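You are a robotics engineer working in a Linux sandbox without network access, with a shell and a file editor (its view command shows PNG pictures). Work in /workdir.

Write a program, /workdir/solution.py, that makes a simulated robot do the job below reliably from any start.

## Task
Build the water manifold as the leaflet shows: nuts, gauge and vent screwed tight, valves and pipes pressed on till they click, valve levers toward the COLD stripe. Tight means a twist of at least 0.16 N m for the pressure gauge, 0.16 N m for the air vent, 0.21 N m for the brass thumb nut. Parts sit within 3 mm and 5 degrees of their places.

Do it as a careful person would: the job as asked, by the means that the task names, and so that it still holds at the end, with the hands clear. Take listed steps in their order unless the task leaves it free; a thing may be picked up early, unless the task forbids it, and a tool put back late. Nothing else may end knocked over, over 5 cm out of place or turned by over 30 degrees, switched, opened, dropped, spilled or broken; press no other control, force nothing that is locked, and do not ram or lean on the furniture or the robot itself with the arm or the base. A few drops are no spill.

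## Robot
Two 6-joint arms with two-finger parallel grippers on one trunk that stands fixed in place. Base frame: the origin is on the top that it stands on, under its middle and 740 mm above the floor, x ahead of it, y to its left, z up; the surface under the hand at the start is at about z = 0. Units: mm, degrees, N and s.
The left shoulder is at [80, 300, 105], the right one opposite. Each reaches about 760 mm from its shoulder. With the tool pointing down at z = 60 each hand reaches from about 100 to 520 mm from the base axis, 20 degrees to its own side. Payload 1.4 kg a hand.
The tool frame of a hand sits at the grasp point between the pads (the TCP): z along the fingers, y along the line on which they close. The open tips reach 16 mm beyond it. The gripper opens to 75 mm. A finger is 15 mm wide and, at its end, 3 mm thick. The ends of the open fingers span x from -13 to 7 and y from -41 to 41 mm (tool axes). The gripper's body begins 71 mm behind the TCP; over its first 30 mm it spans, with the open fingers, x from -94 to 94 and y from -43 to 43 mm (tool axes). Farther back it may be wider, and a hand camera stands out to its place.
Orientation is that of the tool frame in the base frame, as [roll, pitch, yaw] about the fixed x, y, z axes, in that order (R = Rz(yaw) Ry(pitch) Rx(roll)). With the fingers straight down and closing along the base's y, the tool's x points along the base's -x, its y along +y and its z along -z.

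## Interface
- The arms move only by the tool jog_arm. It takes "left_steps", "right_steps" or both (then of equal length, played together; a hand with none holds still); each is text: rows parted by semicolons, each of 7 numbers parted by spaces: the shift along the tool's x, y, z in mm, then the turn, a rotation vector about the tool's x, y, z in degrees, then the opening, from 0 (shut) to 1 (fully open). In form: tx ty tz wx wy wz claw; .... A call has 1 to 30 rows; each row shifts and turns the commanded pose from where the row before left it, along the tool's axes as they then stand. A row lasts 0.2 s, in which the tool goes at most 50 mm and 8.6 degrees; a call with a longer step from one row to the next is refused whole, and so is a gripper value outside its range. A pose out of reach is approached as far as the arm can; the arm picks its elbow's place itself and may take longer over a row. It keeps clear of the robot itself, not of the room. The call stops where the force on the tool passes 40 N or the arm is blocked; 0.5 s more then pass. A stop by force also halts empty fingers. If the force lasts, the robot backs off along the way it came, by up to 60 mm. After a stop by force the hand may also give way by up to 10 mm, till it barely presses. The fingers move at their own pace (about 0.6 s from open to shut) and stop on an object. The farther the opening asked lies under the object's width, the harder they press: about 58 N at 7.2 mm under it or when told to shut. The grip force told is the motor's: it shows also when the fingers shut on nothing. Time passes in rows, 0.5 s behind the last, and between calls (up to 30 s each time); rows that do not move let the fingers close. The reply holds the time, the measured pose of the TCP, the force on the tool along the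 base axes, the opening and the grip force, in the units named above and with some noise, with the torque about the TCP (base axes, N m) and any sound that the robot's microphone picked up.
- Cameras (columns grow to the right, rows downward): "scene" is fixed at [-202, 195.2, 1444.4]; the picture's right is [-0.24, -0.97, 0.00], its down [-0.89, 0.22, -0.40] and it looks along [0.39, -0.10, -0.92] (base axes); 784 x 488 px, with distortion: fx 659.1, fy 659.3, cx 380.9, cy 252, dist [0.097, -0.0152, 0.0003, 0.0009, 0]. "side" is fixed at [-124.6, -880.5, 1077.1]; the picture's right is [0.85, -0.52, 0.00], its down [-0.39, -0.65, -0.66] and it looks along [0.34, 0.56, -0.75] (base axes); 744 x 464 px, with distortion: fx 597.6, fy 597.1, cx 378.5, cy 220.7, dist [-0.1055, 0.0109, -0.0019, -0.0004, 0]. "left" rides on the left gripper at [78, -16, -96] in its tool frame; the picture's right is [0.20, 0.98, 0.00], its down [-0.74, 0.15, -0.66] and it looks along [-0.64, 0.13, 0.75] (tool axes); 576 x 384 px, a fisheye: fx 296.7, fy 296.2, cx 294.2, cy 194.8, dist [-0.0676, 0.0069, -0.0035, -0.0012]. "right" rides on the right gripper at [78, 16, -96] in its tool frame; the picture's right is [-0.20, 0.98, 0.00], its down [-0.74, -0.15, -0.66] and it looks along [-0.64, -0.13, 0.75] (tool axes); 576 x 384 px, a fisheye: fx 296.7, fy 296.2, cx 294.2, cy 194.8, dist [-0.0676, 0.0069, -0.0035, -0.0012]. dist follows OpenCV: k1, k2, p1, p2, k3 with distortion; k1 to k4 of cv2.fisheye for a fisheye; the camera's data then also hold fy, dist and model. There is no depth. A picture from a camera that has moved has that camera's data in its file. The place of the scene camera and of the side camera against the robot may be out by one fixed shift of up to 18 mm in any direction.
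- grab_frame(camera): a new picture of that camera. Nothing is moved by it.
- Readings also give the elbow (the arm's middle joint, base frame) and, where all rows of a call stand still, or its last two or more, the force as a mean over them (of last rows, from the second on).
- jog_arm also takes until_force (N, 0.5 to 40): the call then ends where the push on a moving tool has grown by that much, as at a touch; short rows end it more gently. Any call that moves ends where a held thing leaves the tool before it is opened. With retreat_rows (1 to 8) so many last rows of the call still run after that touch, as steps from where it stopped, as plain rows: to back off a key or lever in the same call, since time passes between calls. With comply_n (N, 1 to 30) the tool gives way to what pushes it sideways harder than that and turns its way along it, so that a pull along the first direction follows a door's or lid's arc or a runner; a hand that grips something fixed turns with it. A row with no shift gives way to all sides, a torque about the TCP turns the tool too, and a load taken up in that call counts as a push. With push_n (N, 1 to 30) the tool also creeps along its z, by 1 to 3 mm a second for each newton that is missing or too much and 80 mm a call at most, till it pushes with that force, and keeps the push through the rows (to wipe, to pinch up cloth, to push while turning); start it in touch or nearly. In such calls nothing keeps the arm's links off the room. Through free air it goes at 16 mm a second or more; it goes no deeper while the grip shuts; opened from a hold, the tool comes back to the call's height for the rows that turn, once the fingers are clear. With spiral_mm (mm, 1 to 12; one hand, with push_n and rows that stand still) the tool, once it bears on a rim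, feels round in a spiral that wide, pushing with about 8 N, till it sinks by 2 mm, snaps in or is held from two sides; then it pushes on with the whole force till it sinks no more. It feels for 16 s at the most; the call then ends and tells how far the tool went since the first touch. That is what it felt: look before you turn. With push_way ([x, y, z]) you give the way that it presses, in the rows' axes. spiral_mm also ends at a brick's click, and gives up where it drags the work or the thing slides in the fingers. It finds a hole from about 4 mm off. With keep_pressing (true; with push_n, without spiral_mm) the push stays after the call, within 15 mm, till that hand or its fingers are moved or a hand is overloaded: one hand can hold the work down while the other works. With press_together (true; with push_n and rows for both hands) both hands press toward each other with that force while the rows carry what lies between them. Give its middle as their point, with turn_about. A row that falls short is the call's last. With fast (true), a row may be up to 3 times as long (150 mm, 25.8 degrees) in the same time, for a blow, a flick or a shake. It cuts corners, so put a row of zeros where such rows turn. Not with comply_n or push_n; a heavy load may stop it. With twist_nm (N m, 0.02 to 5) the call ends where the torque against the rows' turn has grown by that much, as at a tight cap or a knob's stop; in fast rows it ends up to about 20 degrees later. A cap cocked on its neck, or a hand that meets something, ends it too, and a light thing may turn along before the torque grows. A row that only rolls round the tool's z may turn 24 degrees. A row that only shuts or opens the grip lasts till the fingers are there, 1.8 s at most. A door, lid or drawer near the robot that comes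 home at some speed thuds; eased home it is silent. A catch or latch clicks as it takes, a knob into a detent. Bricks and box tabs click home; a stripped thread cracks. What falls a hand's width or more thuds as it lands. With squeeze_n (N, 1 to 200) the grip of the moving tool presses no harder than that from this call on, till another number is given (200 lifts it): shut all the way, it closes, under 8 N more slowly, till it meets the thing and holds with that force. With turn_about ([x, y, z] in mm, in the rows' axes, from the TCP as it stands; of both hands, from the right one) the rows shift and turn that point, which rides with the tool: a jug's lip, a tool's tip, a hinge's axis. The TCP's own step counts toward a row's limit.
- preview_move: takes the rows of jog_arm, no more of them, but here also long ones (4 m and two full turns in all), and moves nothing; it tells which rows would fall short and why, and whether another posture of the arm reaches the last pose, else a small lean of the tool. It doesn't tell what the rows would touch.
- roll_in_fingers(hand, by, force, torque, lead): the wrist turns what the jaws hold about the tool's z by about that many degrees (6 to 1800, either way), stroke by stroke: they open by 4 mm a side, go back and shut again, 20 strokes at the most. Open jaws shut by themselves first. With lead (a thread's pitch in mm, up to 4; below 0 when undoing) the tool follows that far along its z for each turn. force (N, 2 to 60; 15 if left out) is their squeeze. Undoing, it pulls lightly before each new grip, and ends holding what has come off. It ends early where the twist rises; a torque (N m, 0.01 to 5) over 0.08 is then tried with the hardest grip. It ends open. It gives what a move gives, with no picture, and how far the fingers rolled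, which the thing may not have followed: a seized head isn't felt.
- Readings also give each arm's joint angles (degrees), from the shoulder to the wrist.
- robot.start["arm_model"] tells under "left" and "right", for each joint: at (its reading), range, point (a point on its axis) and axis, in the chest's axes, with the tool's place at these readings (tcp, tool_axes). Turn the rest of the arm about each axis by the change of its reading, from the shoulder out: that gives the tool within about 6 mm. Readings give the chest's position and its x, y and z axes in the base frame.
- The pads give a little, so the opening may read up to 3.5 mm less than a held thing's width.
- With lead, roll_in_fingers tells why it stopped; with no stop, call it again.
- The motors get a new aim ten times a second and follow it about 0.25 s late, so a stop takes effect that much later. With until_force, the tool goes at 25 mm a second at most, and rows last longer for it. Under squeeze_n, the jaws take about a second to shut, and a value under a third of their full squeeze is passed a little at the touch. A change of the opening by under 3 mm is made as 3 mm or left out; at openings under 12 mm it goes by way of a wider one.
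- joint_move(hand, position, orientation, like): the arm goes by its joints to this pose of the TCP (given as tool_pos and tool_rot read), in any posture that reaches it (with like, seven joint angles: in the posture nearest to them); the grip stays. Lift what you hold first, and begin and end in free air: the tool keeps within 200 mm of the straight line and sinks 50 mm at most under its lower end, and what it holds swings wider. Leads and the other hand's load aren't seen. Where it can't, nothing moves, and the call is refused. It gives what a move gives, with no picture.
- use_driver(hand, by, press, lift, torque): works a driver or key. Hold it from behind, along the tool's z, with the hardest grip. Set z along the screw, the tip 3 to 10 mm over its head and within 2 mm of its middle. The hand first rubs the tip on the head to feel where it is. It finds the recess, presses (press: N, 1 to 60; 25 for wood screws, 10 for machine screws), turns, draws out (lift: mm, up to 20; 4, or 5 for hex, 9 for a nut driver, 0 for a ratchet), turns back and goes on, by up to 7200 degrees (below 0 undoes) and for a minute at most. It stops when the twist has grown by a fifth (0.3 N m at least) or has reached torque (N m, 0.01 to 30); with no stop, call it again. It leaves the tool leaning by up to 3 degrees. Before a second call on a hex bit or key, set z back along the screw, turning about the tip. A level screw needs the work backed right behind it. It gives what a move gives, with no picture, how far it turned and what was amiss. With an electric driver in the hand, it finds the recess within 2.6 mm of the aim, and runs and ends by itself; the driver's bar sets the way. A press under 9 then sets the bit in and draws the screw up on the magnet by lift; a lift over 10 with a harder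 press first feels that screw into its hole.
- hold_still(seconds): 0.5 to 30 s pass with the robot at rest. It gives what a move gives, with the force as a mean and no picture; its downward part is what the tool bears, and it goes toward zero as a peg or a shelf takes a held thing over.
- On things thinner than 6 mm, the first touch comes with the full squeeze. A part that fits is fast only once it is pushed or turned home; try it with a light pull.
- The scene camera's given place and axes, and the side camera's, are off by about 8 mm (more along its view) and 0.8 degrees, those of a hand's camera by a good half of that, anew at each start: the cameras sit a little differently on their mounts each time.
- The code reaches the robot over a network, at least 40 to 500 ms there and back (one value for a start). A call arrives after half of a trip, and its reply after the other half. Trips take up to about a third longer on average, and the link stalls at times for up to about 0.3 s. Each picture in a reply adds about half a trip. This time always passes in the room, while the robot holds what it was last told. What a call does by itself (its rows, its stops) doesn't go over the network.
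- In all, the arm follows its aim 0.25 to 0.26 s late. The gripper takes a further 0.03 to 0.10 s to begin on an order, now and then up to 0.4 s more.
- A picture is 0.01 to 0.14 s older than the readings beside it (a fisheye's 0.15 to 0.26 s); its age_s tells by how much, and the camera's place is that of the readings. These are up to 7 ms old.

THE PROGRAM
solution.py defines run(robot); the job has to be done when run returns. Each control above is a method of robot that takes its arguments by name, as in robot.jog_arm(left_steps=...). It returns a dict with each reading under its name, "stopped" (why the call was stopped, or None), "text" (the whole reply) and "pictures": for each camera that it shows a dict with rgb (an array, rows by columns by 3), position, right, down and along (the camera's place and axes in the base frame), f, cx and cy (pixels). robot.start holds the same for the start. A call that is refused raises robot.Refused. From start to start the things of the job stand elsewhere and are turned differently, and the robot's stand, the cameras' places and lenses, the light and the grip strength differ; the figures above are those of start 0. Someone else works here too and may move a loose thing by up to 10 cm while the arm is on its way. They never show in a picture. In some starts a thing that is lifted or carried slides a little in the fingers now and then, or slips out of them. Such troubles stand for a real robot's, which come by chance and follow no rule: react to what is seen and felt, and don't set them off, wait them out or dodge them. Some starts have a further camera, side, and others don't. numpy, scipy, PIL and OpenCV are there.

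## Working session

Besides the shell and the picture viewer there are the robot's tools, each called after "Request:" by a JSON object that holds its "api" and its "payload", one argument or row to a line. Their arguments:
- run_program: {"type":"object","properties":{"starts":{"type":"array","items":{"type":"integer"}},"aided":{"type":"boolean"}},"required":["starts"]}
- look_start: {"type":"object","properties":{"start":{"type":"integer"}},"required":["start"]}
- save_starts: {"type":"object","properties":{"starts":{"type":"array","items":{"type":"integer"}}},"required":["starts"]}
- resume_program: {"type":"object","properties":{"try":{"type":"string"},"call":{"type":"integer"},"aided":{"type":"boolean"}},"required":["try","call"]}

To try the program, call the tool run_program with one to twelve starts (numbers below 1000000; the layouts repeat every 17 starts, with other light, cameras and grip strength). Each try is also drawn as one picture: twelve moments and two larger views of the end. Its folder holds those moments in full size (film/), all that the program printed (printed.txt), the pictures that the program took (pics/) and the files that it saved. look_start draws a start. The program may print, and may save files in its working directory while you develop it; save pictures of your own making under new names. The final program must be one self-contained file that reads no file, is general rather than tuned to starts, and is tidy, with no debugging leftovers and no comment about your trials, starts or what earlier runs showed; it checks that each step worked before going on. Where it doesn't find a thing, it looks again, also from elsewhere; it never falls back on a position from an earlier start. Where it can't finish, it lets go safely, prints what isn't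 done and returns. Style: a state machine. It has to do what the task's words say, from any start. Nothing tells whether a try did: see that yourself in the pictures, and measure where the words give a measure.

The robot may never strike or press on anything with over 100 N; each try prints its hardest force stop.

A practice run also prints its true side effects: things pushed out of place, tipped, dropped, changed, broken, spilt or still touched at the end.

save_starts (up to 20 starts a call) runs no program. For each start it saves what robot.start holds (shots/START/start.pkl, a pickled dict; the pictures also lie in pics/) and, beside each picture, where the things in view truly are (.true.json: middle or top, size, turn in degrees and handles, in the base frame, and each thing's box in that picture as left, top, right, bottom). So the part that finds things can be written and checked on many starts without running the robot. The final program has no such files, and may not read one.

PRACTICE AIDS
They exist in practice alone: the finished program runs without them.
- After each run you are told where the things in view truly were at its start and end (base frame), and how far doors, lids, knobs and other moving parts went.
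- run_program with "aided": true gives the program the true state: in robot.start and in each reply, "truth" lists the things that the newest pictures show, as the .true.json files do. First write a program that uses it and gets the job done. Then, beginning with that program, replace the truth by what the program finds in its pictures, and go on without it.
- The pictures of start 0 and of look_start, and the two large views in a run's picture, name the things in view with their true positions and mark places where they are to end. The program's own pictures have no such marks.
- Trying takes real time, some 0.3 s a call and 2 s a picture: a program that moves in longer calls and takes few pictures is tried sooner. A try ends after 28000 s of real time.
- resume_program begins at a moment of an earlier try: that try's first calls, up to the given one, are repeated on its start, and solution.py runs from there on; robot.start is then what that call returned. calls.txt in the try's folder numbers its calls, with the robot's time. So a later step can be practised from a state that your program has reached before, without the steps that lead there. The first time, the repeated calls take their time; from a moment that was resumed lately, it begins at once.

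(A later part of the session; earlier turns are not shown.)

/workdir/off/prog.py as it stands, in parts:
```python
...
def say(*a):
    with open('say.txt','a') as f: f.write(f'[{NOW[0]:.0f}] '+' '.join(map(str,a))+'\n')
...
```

```bash
cd /workdir && sed -n '/CALIBRATE/,$p' runs/013_start59/say.txt | grep -v -e '] CARRY' -e '] CHECK' -e 'Not done' -e '] ENTER' | cut -c1-165 | awk '/ENTER|PICK 4|PICK 5/{f=1} {print}' | head -130
```

```text
[7] CALIBRATE  
[24] CALIBRATE  
[56]    plate [165.9, 28.9, 92.1] errors [0.0, 0.1, -0.3, -5.0, 1.2, 0.3, -1.0, 1.0, 1.9, 0.3, -0.8, -1.4, -0.5, 0.5, -0.5, -0.5, -1.7, -0.6, 1.0, 1.0, 2.4, -0.3, -1
[56]    stock gauge [570, 208, 20] 0.32, gauge [578, 65, 20] 0.31, gauge [584, -37, 20] 0.23, nut [399, -132, 14] 0.47, gauge [578, 98, 20] 0.33, nut [500, 316, 14] 
[56]    cpu 12
[72] SEARCH right lacking ['clamp', 'nut', 'gauge', 'red bar', 'blue bar', 'red valve', 'blue valve', 'red pipe', 'blue pipe'] -> CHOOSE
[75] SEARCH right lacking ['clamp', 'nut', 'gauge', 'red bar', 'blue bar', 'red valve', 'blue valve'] -> CHOOSE
[86] SEARCH left lacking ['clamp', 'nut', 'gauge', 'red bar', 'red valve', 'blue valve'] -> CHOOSE
[91] SEARCH left lacking ['nut', 'gauge', 'red bar', 'red valve', 'blue valve'] -> CHOOSE
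[95] SEARCH left lacking ['nut', 'gauge', 'red bar', 'blue valve'] -> CHOOSE
[104] SEARCH right lacking ['nut', 'gauge', 'red bar', 'blue valve'] -> CHOOSE
[111] SEARCH right lacking ['nut', 'gauge', 'blue valve'] -> CHOOSE
[118] SEARCH right lacking ['nut', 'gauge', 'blue valve'] -> CHOOSE
[128] SEARCH right lacking ['nut', 'blue valve'] -> CHOOSE
[133] SEARCH right lacking ['nut', 'blue valve'] -> CHOOSE
[143] SEARCH left lacking ['nut', 'blue valve'] -> CHOOSE
[148] SEARCH left lacking ['nut', 'blue valve'] -> CHOOSE
[152] SEARCH left lacking ['red bar', 'blue valve'] -> CHOOSE
[157] SEARCH left lacking ['red bar', 'blue valve'] -> CHOOSE
[166] SEARCH right lacking ['red bar', 'blue valve'] -> CHOOSE
[169] SEARCH right lacking ['red bar'] -> CHOOSE
[175] SEARCH right lacking [] -> CHOOSE
[175]    stock gauge [578, 65, 20] 0.31, gauge [584, -37, 20] 0.23, gauge [578, 98, 20] 0.33, red valve [211, -334, 12] 0.52, gauge [591, -186, 18] 0.28, vent [336, 
[175] INSPECT 1:blue bar ([399.6, 306.1, 27.7], 0.51)
[183] PICK 1:blue bar ([398.5, 305.9, 27.7], 0.7)
[183]    route left grip 3 tilt 0 finish 999 onward 18
[195]    #29 took q0.70 [398.5, 305.9, 27.7] width 25.8 F [-0.3, 0.7, -6.3]
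[195]    #30 feel 0.60 [0.6, -0.3, -1.4] [-0.1, -0.0, 0.2]
[195]    stop at [410.0, 50.0, 0.0]
[200]    #31 feel 0.59 [-0.1, 0.0, 0.0] [-0.1, -0.1, 0.1]
[208] PICK 1:blue bar ([415.4, 57.3, 27.1], 0.45)
[208]    route left grip 10 tilt 0 finish 0 onward 0
[217] INSPECT 1:blue bar ([415.4, 57.3, 27.1], 0.45)
[220] PICK 1:blue bar ([415.8, 58.7, 27.8], 0.63)
[220]    route left grip 10 tilt 0 finish 0 onward 0
[230]    #34 took q0.63 [415.8, 58.7, 27.8] width 25.8 F [0.3, -0.9, -6.6]
[230]    #35 feel 0.56 [-0.6, -0.1, -1.2] [-0.3, -0.1, -0.0]
[234]    #36 feel 0.55 [0.1, -0.1, -0.1] [0.2, 0.0, 0.1]
[234]    #36 seat [('assembly', 0.82, 289)] [-1.4, -0.8, -1.5, -0.2, -0.0, -0.1]
[238]    peck [-0.2, 1.4, 13.5] tilt 0 F [1.3, 0.6, -2.6]
[239]    laid True [0.1, -0.3, 2.3]
[243]    #37 seat [('assembly', 0.82, 631)] [-0.1, 0.0, -0.0, -0.3, -0.0, -0.1]
[243]    placed? fit 0.63 n368 share 0.23 vis 0.58 [-0.4, 0.2, 0.6, 0.2, 0.2, -0.2] turned 0 fast True
[243]    truth blue banded manifold bar [7.7, -37.3, 41.0] 0 0 [14.0, 68.0] plate [165.0, 30.0] 92.0
[243] INSPECT 0:red bar ([293.3, 245.8, 27.2], 0.64)
[246] PICK 0:red bar ([293.2, 246.5, 27.9], 0.64)
[246]    route left grip 10 tilt 0 finish 0 onward 0
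[259]    #39 took q0.64 [293.2, 246.5, 27.9] width 25.8 F [0.5, 0.1, -5.0]
[259]    #40 feel 0.50 [-0.1, -0.2, -0.6] [0.3, -0.4, 0.1]
[265]    #41 feel 0.52 [0.0, 0.1, -0.0] [-0.2, -0.2, 0.1]
[265]    #41 seat [('assembly', 0.7, 585)] [-0.7, -0.8, 0.0, -0.1, -0.1, -0.1]
[269]    peck [0.4, 0.5, 11.9] tilt 1 F [0.1, 0.2, -3.0]
[270]    laid True [0.1, -0.5, 1.5]
[274]    #42 seat [('assembly', 0.71, 633)] [-0.2, 0.0, 0.2, -0.2, -0.1, -0.1]
[274]    placed? fit 0.58 n371 share 0.19 vis 0.58 [-0.1, -0.6, 0.4, 0.1, 0.1, -0.0] turned 0 fast True
[274]    truth red banded manifold bar [7.3, 36.8, 41.0] 0 0 [14.0, 68.0] plate [165.0, 30.0] 92.0
[274] PICK 3:clamp ([397.4, 501.0, 7.1], 0.71)
[274]    route left grip 4 tilt 0 finish 1 onward 1
[286]    #43 took q0.71 [396.6, 500.3, 7.2] width 21.1 F [-0.8, 0.3, -1.5]
[286]    #44 feel 0.91 [0.5, 0.5, 0.1] [-1.0, -1.2, 0.4]
[291]    #45 feel 0.91 [0.1, -0.2, -0.2] [0.3, 0.2, -0.0]
[291]    #45 seat [('assembly', 0.54, 873)] [0.4, 0.6, -1.1, 0.2, -0.2, -0.1]
[295]    peck [0.2, -2.5, 24.1] tilt 1 F [3.6, 0.8, 16.1]
[302]    peck [0.0, -1.4, 24.2] tilt 1 F [3.1, -0.2, 14.3]
[309]    peck [-0.1, 0.2, 11.8] tilt 1 F [0.9, 0.6, 1.5]
[310]    laid True [0.6, -0.1, 0.3]
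[314]    #46 seat [('assembly', 0.44, 1063)] [0.3, 0.4, -0.7, 0.2, -0.1, 0.0]
[314]    placed? fit 0.47 n113 share 0.90 vis 1.00 [0.2, 0.2, 0.4, 0.1, 0.1, 0.3] turned 0 fast True
[314]    truth clamp bar [127.1, -0.4, 48.0] -180 0 [42.0, 54.0] plate [165.0, 30.0] 92.0
[314] PICK 2:clamp ([451.0, 413.5, 11.6], 0.88)
[314]    route left grip 57 tilt 0 finish 999 onward 84
[328]    #47 took q0.88 [450.7, 413.0, 11.6] width 11.2 F [-1.1, 0.2, -2.1]
[328]    #48 feel 0.68 [-1.9, 1.4, -0.3] [-3.5, -1.4, 0.8]
[328]    stop at [390.0, -50.0, 8.0]
[334]    #49 feel 0.76 [-0.4, 0.1, 0.5] [-0.8, -0.4, 0.0]
[341] INSPECT 2:clamp ([388.9, -48.6, 5.8], 0.0)
[349] PICK 2:clamp ([386.0, -58.3, 13.1], 0.65)
[349]    route right grip 52 tilt 9 finish 999 onward 82
[356] PICK 2:clamp ([382.2, -59.6, 20.5], 0.84)
[356]    route left grip 4 tilt 57 finish 3 onward 3
[376]   ## Setback the fingers did not get hold of the clamp 
[376] Setback in state PICK: the fingers did not get hold of the clamp
[376] RECOVER 2:clamp 
[376] INSPECT 2:clamp ([382.2, -59.6, 20.5], 0.0)
[384] PICK 2:clamp ([383.3, -73.9, 6.2], 0.87)
[384]    route right grip 4 tilt 0 finish 0 onward 0
[398]    #54 took q0.87 [383.7, -74.3, 6.5] width 21.0 F [-0.8, -0.2, -1.8]
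[398]    #55 feel 0.83 [-2.0, -0.4, 0.8] [0.9, -1.1, -0.2]
[401]    #56 feel 0.82 [1.7, 0.2, -0.8] [-0.2, -0.4, -0.1]
[401]    #56 seat [('assembly', 0.65, 1001)] [-0.1, -0.1, -0.4, 0.5, -0.2, 0.3]
[405]    peck [0.3, 1.9, 11.8] tilt 2 F [1.1, -0.8, 0.7]
[406]    laid True [-0.2, -0.2, 2.7]
[410]    #57 seat [('assembly', 0.59, 1174)] [0.1, -0.6, 0.0, 0.5, -0.2, 0.1]
[410]    placed? fit 0.81 n85 share 0.84 vis 1.00 [0.2, -0.2, 0.1, -0.2, 0.1, -0.1] turned 0 fast True
[410]    truth clamp bar [-128.1, 0.5, 49.0] 0 5 [42.0, 56.0] plate [165.0, 30.0] 92.0
[410] PICK 5:nut ([119.4, 399.5, 7.0], 0.68)
[410]    route left grip 1 tilt 30 finish 22 onward 22
[428]    #58 took q0.94 [117.0, 397.1, 7.5] width 25.8 F [-0.7, 0.7, -1.8]
[428]    #59 feel 0.86 [-1.3, 0.5, -0.3] [-0.8, -0.8, -0.1]
[435]    #60 feel 0.89 [0.0, -0.2, 0.2] [0.2, 0.0, 0.1]
[435]    #60 seat [('assembly', 0.66, 744)] [-0.3, 0.3, -0.8, 0.1, -0.1, -0.0]
[441]    peck [2.5, -3.6, 11.7] tilt 32 F [0.3, 1.2, 6.1]
[446]    peck [1.9, -3.7, 11.1] tilt 31 F [0.7, -0.1, 5.8]
[452]    peck [0.1, -1.0, 10.2] tilt 31 F [-0.8, 2.5, 7.8]
[460]    peck [-0.7, 0.7, 6.1] tilt 30 F [-0.1, 3.3, 5.0]
[462]    stroke lag 1.4 off [0.5, 1.4, -0.6] w 25.3 turned 0 M 0.07
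[462]    screwed on 70.0 [0.6, 1.4, 6.7]
[466]    #61 seat [('assembly', 0.59, 1140)] [-0.0, 0.4, 0.3, 0.2, -0.0, -0.1]
[466]    placed? fit 0.92 n52 share 0.91 vis 1.00 [0.8, 0.2, 0.8, 0.0, 0.0, -0.1] turned 70 fast False
[466]    truth brass thumb nut [128.1, -0.5, 68.0] -2 0 [61.0, 75.0] plate [165.0, 29.0] 92.0
[466] FASTEN 5:nut 
[466]    strokes left tilt 0 span 200.0
[470]    #62 seat [('assembly', 0.64, 624)] [0.3, -0.9, -1.1, 0.0, -0.2, 0.0]
[481]    stroke lag 1.3 off [1.0, 0.1, 0.1] w 25.6 turned 70 M 0.06
[494]    stroke lag 1.3 off [0.6, -1.1, 2.2] w 27.1 turned 269 M 0.08
[507]    stroke lag 1.2 off [-0.1, -1.2, 1.6] w 26.7 turned 467 M 0.02
[520]    stroke lag 1.5 off [1.0, 1.2, 1.6] w 25.6 turned 666 M 0.01
[532]    stroke lag 1.3 off [0.0, -0.4, 1.2] w 27.1 turned 865 M 0.06
[545]    stroke lag 1.3 off [0.1, -0.3, 0.9] w 26.6 turned 1063 M 0.06
[558]    stroke lag 1.4 off [-0.0, 0.5, 1.0] w 25.6 turned 1262 M 0.05
[570]    stroke lag 1.4 off [-0.0, -0.3, 1.1] w 27.1 turned 1461 M 0.03
[583]    stroke lag 1.2 off [0.1, -0.2, 0.5] w 26.6 turned 1659 M 0.07
[589]    wring 0.46 gave 1.7 left -0.05 M 0.06
[590]    wring 0.46 gave 1.2 left 0.17 M 0.07
[591]    wring 0.46 gave 1.3 left 0.09 M 0.07
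[598]    stroke lag 1.5 off [0.3, 0.7, 0.5] w 25.6 turned 1862 M 0.04
[604]    wring 0.46 gave 1.5 left 0.01 M 0.1
[604]    wring 0.46 gave 1.5 left 0.04 M 0.08
[605]    wring 0.46 gave 1.6 left -0.01 M 0.08
[612]    stroke lag 1.6 off [-4.0, -5.9, 0.7] w 25.8 turned 2061 M 0.11
```

```bash
cd /workdir && cat > tools/screw.sh <<'E'
# compact view of the end of screwing
grep -e wring -e 'stroke' -e STRIP -e ' ! ' -e '##' -e 'screwed' -e 'truth.*\(nut\|gauge\|vent\)' $1/say.txt | sed -E 's/^\[([0-9]+)\] +/\1 /; s/[0-9]+ wring ([0-9.]+) gave ([-0-9.]+) left ([-0-9.]+) M ([-0-9.]+)/W\1:\2,\3,\4/; s/[0-9]+ stroke lag ([-0-9.]+) off \[(.*)\] w ([0-9.]+) turned ([0-9]+) M ([-0-9.]+)/S\4:lag\1(\2)M\5/' | awk '/^S[0-9]/{split(substr($0,2),a,":"); if(a[1]<'${2:-900}') next; printf "\n%s",$0; next} /^W/{printf " %s",substr($0,2); next} {printf "\n%s",substr($0,1,130)}'; echo
E
for n in 59 60 65; do echo "== $n"; sh tools/screw.sh runs/013_start$n 1600; done
```

```text
== 59

376 ## Setback the fingers did not get hold of the clamp 
462 screwed on 70.0 [0.6, 1.4, 6.7]
466 truth brass thumb nut [128.1, -0.5, 68.0] -2 0 [61.0, 75.0] plate [165.0, 29.0] 92.0
466 strokes left tilt 0 span 200.0
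S1659:lag1.2(0.1, -0.2, 0.5)M0.07 0.46:1.7,-0.05,0.06 0.46:1.2,0.17,0.07 0.46:1.3,0.09,0.07
S1862:lag1.5(0.3, 0.7, 0.5)M0.04 0.46:1.5,0.01,0.1 0.46:1.5,0.04,0.08 0.46:1.6,-0.01,0.08
S2061:lag1.6(-4.0, -5.9, 0.7)M0.11 0.46:0.0,0.33,0.43 0.46:0.1,0.43,0.34 0.46:0.0,0.38,0.39 0.46:0.1,0.44,0.32
621 STRIP TEST 0.50:0.0,0.33,0.39 0.50:-0.0,0.33,0.41 0.50:0.2,0.32,0.38 0.65:0.5,0.37,0.44 0.65:0.4,0.52,0.39 0.65:0.4,0.49,0.43 0.80:0.8,0.55,0.46 0.80:0.9,0.47,0.4 0.80:0.8,0.46,0.46 1.00:1.2,0.52,0.47 1.00:1.8,0.39,0.5 1.00:1.5,0.50,0.5 1.20:1.8,0.55,0.55 1.20:2.2,0.45,0.56 1.20:1.6,0.58,0.62 1.45:2.7,0.56,0.53 1.45:2.0,0.82,0.62 1.45:2.1,0.80,0.66
639 truth brass thumb nut [127.1, -0.4, 61.0] 30 0 [54.0, 68.0] plate [165.0, 30.0] 92.0
665 screwed on 55.0 [1.7, -0.2, 6.5]
669 truth brass thumb nut [-127.1, 0.4, 68.0] -77 0 [61.0, 75.0] plate [166.0, 29.0] 92.0
669 strokes right tilt 0 span 205.0
S1684:lag0.9(14.9, -5.5, -0.8)M-0.01
790 ! ['screw_down', 'withdraw', 'relax'] stopped in row 2 (right hand): the held thing left the tool; the commanded pose is now t
793 ## Setback the nut is not between the fingers 
793 strokes right tilt 0 span 205.0
811 ! ['fasten', 'screw_down', 'sweep'] stopped in row 11 (right hand): the held thing left the tool; the commanded pose is now th
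S1684:lag140.0(2.6, -2.6, -1.0)M0.15
822 ! ['fasten', 'screw_down', 'sweep'] stopped in row 25 (right hand): the held thing left the tool; the commanded pose is now th
S1749:lag26.1(21.2, 2.8, -1.0)M-0.04
825 ## Setback the nut is not between the fingers 
== 60

299 ## Setback the clamp is not made out 
459 screwed on 205.0 [-1.9, 0.5, 5.7]
462 truth brass thumb nut [128.1, -1.5, 68.0] -22 0 [61.0, 75.0] plate [274.0, 105.0] 88.0
462 strokes left tilt 0 span 205.0
S1634:lag0.9(-0.0, 0.1, 0.5)M0.08 0.46:0.7,0.27,0.06 0.46:0.7,0.33,0.04 0.46:0.5,0.32,0.1 0.46:0.6,0.28,0.11 0.46:0.8,0.24,0.09 0.46:0.5,0.35,0.08 0.46:0.5,0.37,0.07 0.46:0.8,0.20,0.08 0.46:0.7,0.28,0.09 0.46:0.4,0.39,0.08 0.46:0.5,0.30,0.04 0.46:0.7,0.29,0.05 0.46:0.8,0.26,0.08 0.46:0.7,0.29,0.06
S1847:lag0.8(-0.6, -0.6, -0.1)M0.1 0.46:0.8,0.30,0.07 0.46:0.6,0.31,0.07 0.46:0.7,0.32,0.07 0.46:0.7,0.30,0.07 0.46:0.7,0.29,0.09 0.46:0.7,0.30,0.05 0.46:0.6,0.37,0.08 0.46:0.6,0.33,0.06 0.46:0.6,0.33,0.08 0.46:0.6,0.32,0.14 0.46:0.6,0.33,0.04 0.46:0.6,0.33,0.06 0.46:0.6,0.33,0.02 0.46:0.5,0.37,0.12
S2052:lag2.3(-0.9, 0.6, 0.2)M0.19 0.46:0.4,0.38,0.16 0.46:0.1,0.42,0.16 0.46:0.1,0.43,0.21
637 STRIP TEST 0.50:0.2,0.45,0.13 0.50:0.1,0.48,0.2 0.50:0.1,0.48,0.19 0.65:0.5,0.54,0.23 0.65:0.6,0.47,0.24 0.65:0.5,0.56,0.2 0.80:1.1,0.56,0.23 0.80:1.2,0.49,0.19 0.80:1.3,0.50,0.14 1.00:2.0,0.54,0.12 1.00:2.7,0.45,-0.02 1.00:1.8,0.60,0.14 1.20:1.7,0.71,0.32 1.20:1.1,0.83,0.41 1.20:1.1,0.84,0.42 1.45:1.5,0.99,0.39 1.45:1.5,0.97,0.47 1.45:1.3,1.04,0.43
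658 truth brass thumb nut [128.1, -0.5, 61.0] 157 0 [54.0, 68.0] plate [274.0, 105.0] 88.0
692 screwed on 205.0 [-1.7, 0.6, 5.3]
697 truth brass thumb nut [-128.1, 0.5, 68.0] 26 0 [61.0, 75.0] plate [274.0, 105.0] 88.0
697 strokes left tilt 0 span 205.0
S1634:lag0.8(0.2, 0.6, -4.0)M0.09 0.46:0.8,0.29,0.11 0.46:0.7,0.32,0.07 0.46:0.8,0.29,0.13 0.46:0.8,0.28,0.05 0.46:0.6,0.35,0.08 0.46:0.6,0.35,0.07 0.46:0.5,0.33,0.1
== 65

214 ! ['pick', 'take', 'glide'] stopped in row 6 (left hand): the held thing left the tool; the commanded pose is now the measured
214 ## Setback the blue bar does not come up 
284 ## Astray the plate is not where it was 
476 screwed on 55.0 [-1.4, 0.3, 6.2]
480 truth brass thumb nut [128.0, 1.2, 68.0] -100 0 [61.0, 75.0] plate [267.0, -16.0] -1.0
480 strokes right tilt 5 span 205.0
S1690:lag0.3(0.9, -0.2, -0.9)M0.05 0.46:2.2,-0.41,0.04 0.46:2.1,-0.20,0.06
S1899:lag0.6(-0.1, 1.4, -0.7)M0.06 0.46:2.0,-0.20,0.06 0.46:2.4,-0.51,0.06
S2103:lag0.1(6.0, -6.9, -0.9)M0.11 0.46:1.0,-0.19,0.36 0.46:0.8,-0.05,0.29 0.46:0.8,-0.22,0.34 0.46:0.6,-0.23,0.4 0.46:0.4,0.18,0.34 0.46:0.8,-0.06,0.38
654 ! ['fasten', 'screw_down', 'sweep'] stopped in row 19 (right hand): the held thing left the tool; the commanded pose is now th
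S2308:lag76.4(-23.7, -9.3, 6.7)M-0.04
658 ## Setback the nut is not between the fingers 
658 strokes right tilt 5 span 205.0 0.46:0.2,0.41,0.32 0.46:0.0,0.42,0.36 0.46:0.1,0.44,0.34
678 truth brass thumb nut [128.0, 1.2, 61.0] -74 0 [54.0, 68.0] plate [267.0, -16.0] -1.0
700 ## Setback the blue valve is not made out 
702 ## Setback the blue valve is not made out 
752 screwed on 105.0 [0.2, 0.3, 5.5]
756 truth brass thumb nut [-128.0, -0.2, 68.0] 104 0 [61.0, 75.0] plate [267.0, -16.0] -1.0
756 strokes left tilt 10 span 175.0
S1668:lag2.3(-0.3, -1.4, -3.1)M0.19 0.46:1.8,-0.71,0.07 0.46:2.4,-1.11,0.02
S1845:lag1.5(-0.7, -3.5, -1.8)M0.06 0.46:2.1,-0.87,0.06 0.46:2.7,-1.09,0.02
908 ! ['fasten', 'screw_down', 'sweep'] stopped in row 26 (left hand): the held thing left the tool; the commanded pose is now the
S2019:lag-0.1(-3.6, -20.4, -1.7)M-0.01
912 ## Setback the nut is not between the fingers 
```

```bash
cd /workdir && for n in 52 66; do echo "== $n"; sh tools/screw.sh runs/013_start$n 1000; done
```

```text
== 52

292 ! ['pick', 'take', 'glide'] stopped in row 5 (left hand): the held thing left the tool; the commanded pose is now the measured
292 ## Setback the blue bar does not come up 
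319 ! ['go_above', 'go', 'follow'] stopped in row 7 (left hand): the held thing left the tool; the commanded pose is now the measu
319 ## Setback the left arm did not get there: stopped in row 7 (left hand): the held thing left the tool; the commanded pose is n
347 ## Setback the fingers did not get hold of the blue bar 
368 ## Setback the fingers did not get hold of the blue bar 
411 ## Setback the blue bar gets no nearer to its seat 
529 screwed on 205.0 [0.3, 0.2, 6.8]
534 truth brass thumb nut [128.0, -0.2, 68.0] -153 0 [61.0, 75.0] plate [301.0, 95.0] -89.0
534 strokes left tilt 0 span 205.0
S1021:lag1.4(-0.1, -0.4, -2.8)M0.06
S1224:lag1.4(0.1, -0.3, -1.6)M0.1
S1428:lag1.2(1.2, -0.1, -2.4)M0.07
S1632:lag1.5(-0.4, -0.9, -1.7)M0.07
S1835:lag2.2(0.7, 0.2, -1.9)M0.05 0.46:1.0,-0.18,0.07 0.46:0.8,-0.05,0.11 0.46:0.8,-0.19,0.09 0.46:1.0,-0.27,0.12 0.46:0.7,0.08,0.09
S2042:lag3.2(7.5, 6.8, -0.7)M0.15 0.46:0.3,0.12,0.21 0.46:0.3,-0.20,0.15 0.46:0.3,-0.03,0.13 0.46:0.5,-0.11,0.11 0.46:0.6,-0.20,0.2 0.46:0.5,-0.07,0.16 0.46:0.6,-0.04,0.18 0.46:0.4,0.12,0.2 0.46:0.5,0.07,0.19
704 ! ['fasten', 'screw_down', 'sweep'] stopped in row 19 (left hand): the held thing left the tool; the commanded pose is now the
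S2244:lag80.3(7.3, -21.2, -1.6)M-0.01
708 ## Setback the nut is not between the fingers 
708 strokes left tilt 0 span 205.0 0.46:0.5,0.26,0.3 0.46:0.2,0.26,0.3 0.46:0.3,0.23,0.31 0.46:0.3,0.30,0.36 0.46:0.2,0.30,0.38 0.46:0.2,0.40,0.31 0.46:0.1,0.43,0.31 0.46:0.3,0.28,0.32 0.46:0.2,0.36,0.28 0.46:0.3,0.33,0.31 0.46:0.3,0.25,0.34 0.46:0.2,0.35,0.3 0.46:0.1,0.43,0.3 0.46:0.0,0.48,0.3
739 truth brass thumb nut [128.0, -0.2, 61.0] 23 0 [54.0, 68.0] plate [301.0, 95.0] -89.0
794 screwed on 205.0 [-0.8, -2.1, 6.2]
798 truth pressure gauge [85.4, -37.5, 70.0] -123 0 [52.0, 87.0] plate [301.0, 95.0] -89.0
798 strokes right tilt 0 span 205.0
S1021:lag2.4(-1.6, 0.5, -4.7)M0.21 0.35:0.1,0.25,0.38 0.35:0.0,0.36,0.34 0.35:-0.0,0.30,0.37 0.35:0.0,0.35,0.35
== 66

360 screwed on 115.0 [0.8, 0.6, 5.8]
364 truth brass thumb nut [128.0, 0.0, 68.0] -59 0 [61.0, 75.0] plate [325.0, 50.0] -90.0
364 strokes right tilt 0 span 205.0
S1134:lag1.6(0.3, 0.4, -2.2)M0.05
S1338:lag1.6(0.4, -0.0, -2.6)M0.02
S1541:lag1.9(-0.3, 1.2, -2.8)M0.04
S1744:lag2.7(-3.7, 3.2, -2.6)M0.13 0.46:1.4,-0.05,0.11 0.46:1.6,-0.22,0.07 0.46:1.5,-0.10,0.05
S1951:lag2.4(-0.7, 1.0, -1.5)M0.11 0.46:0.6,0.22,0.18 0.46:0.9,0.04,0.15 0.46:0.7,0.18,0.19 0.46:0.7,0.08,0.12 0.46:0.7,0.22,0.22 0.46:0.9,0.08,0.14
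522 ! ['fasten', 'screw_down', 'sweep'] stopped in row 19 (right hand): the held thing left the tool; the commanded pose is now th
S2154:lag80.2(17.8, 10.9, -1.5)M-0.03
526 ## Setback the nut is not between the fingers 
526 strokes right tilt 0 span 205.0 0.46:1.3,0.02,0.11 0.46:1.1,0.10,0.1 0.46:1.2,0.12,0.07 0.46:1.8,-0.00,-0.02
548 ! ['fasten', 'screw_down', 'sweep'] stopped in row 13 (right hand): the held thing left the tool; the commanded pose is now th
S2159:lag122.0(5.0, 19.8, -1.7)M0.01
552 ## Setback the nut is not between the fingers 
552 strokes right tilt 0 span 205.0 0.46:0.9,0.14,0.16 0.46:1.1,-0.01,0.16 0.46:1.2,0.06,0.08 0.46:1.4,0.04,0.08
576 ! ['fasten', 'screw_down', 'sweep'] stopped in row 26 (right hand): the held thing left the tool; the commanded pose is now th
S2164:lag16.8(17.1, -6.4, -0.9)M0.01
580 ## Setback the nut is not between the fingers 
625 screwed on 205.0 [-1.1, -0.4, 5.8]
629 truth pressure gauge [83.0, -38.0, 70.0] 133 0 [52.0, 87.0] plate [325.0, 50.0] -90.0
629 strokes right tilt 0 span 205.0
S1020:lag2.2(-3.1, 1.6, -4.8)M0.18 0.35:0.1,0.31,0.11 0.35:-0.0,0.33,0.15 0.35:0.0,0.35,0.16
718 truth pressure gauge [83.0, -38.0, 66.0] -24 0 [48.0, 83.0] plate [325.0, 50.0] -90.0
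772 ## Setback the vent does not go onto its seat 
801 ## Setback the vent does not go onto its seat 
```

```bash
cd /workdir && wc -l src/*.py
```

```text
   124 src/01_geometry.py
   117 src/02_arm.py
   344 src/03_vision.py
   227 src/04_parts.py
   173 src/05_terrain.py
   301 src/06_hand.py
   175 src/07_recognition.py
   303 src/08_bench.py
   198 src/09_planning.py
   211 src/10_skills.py
   211 src/11_joints.py
   326 src/12_machine.py
  2710 total
```

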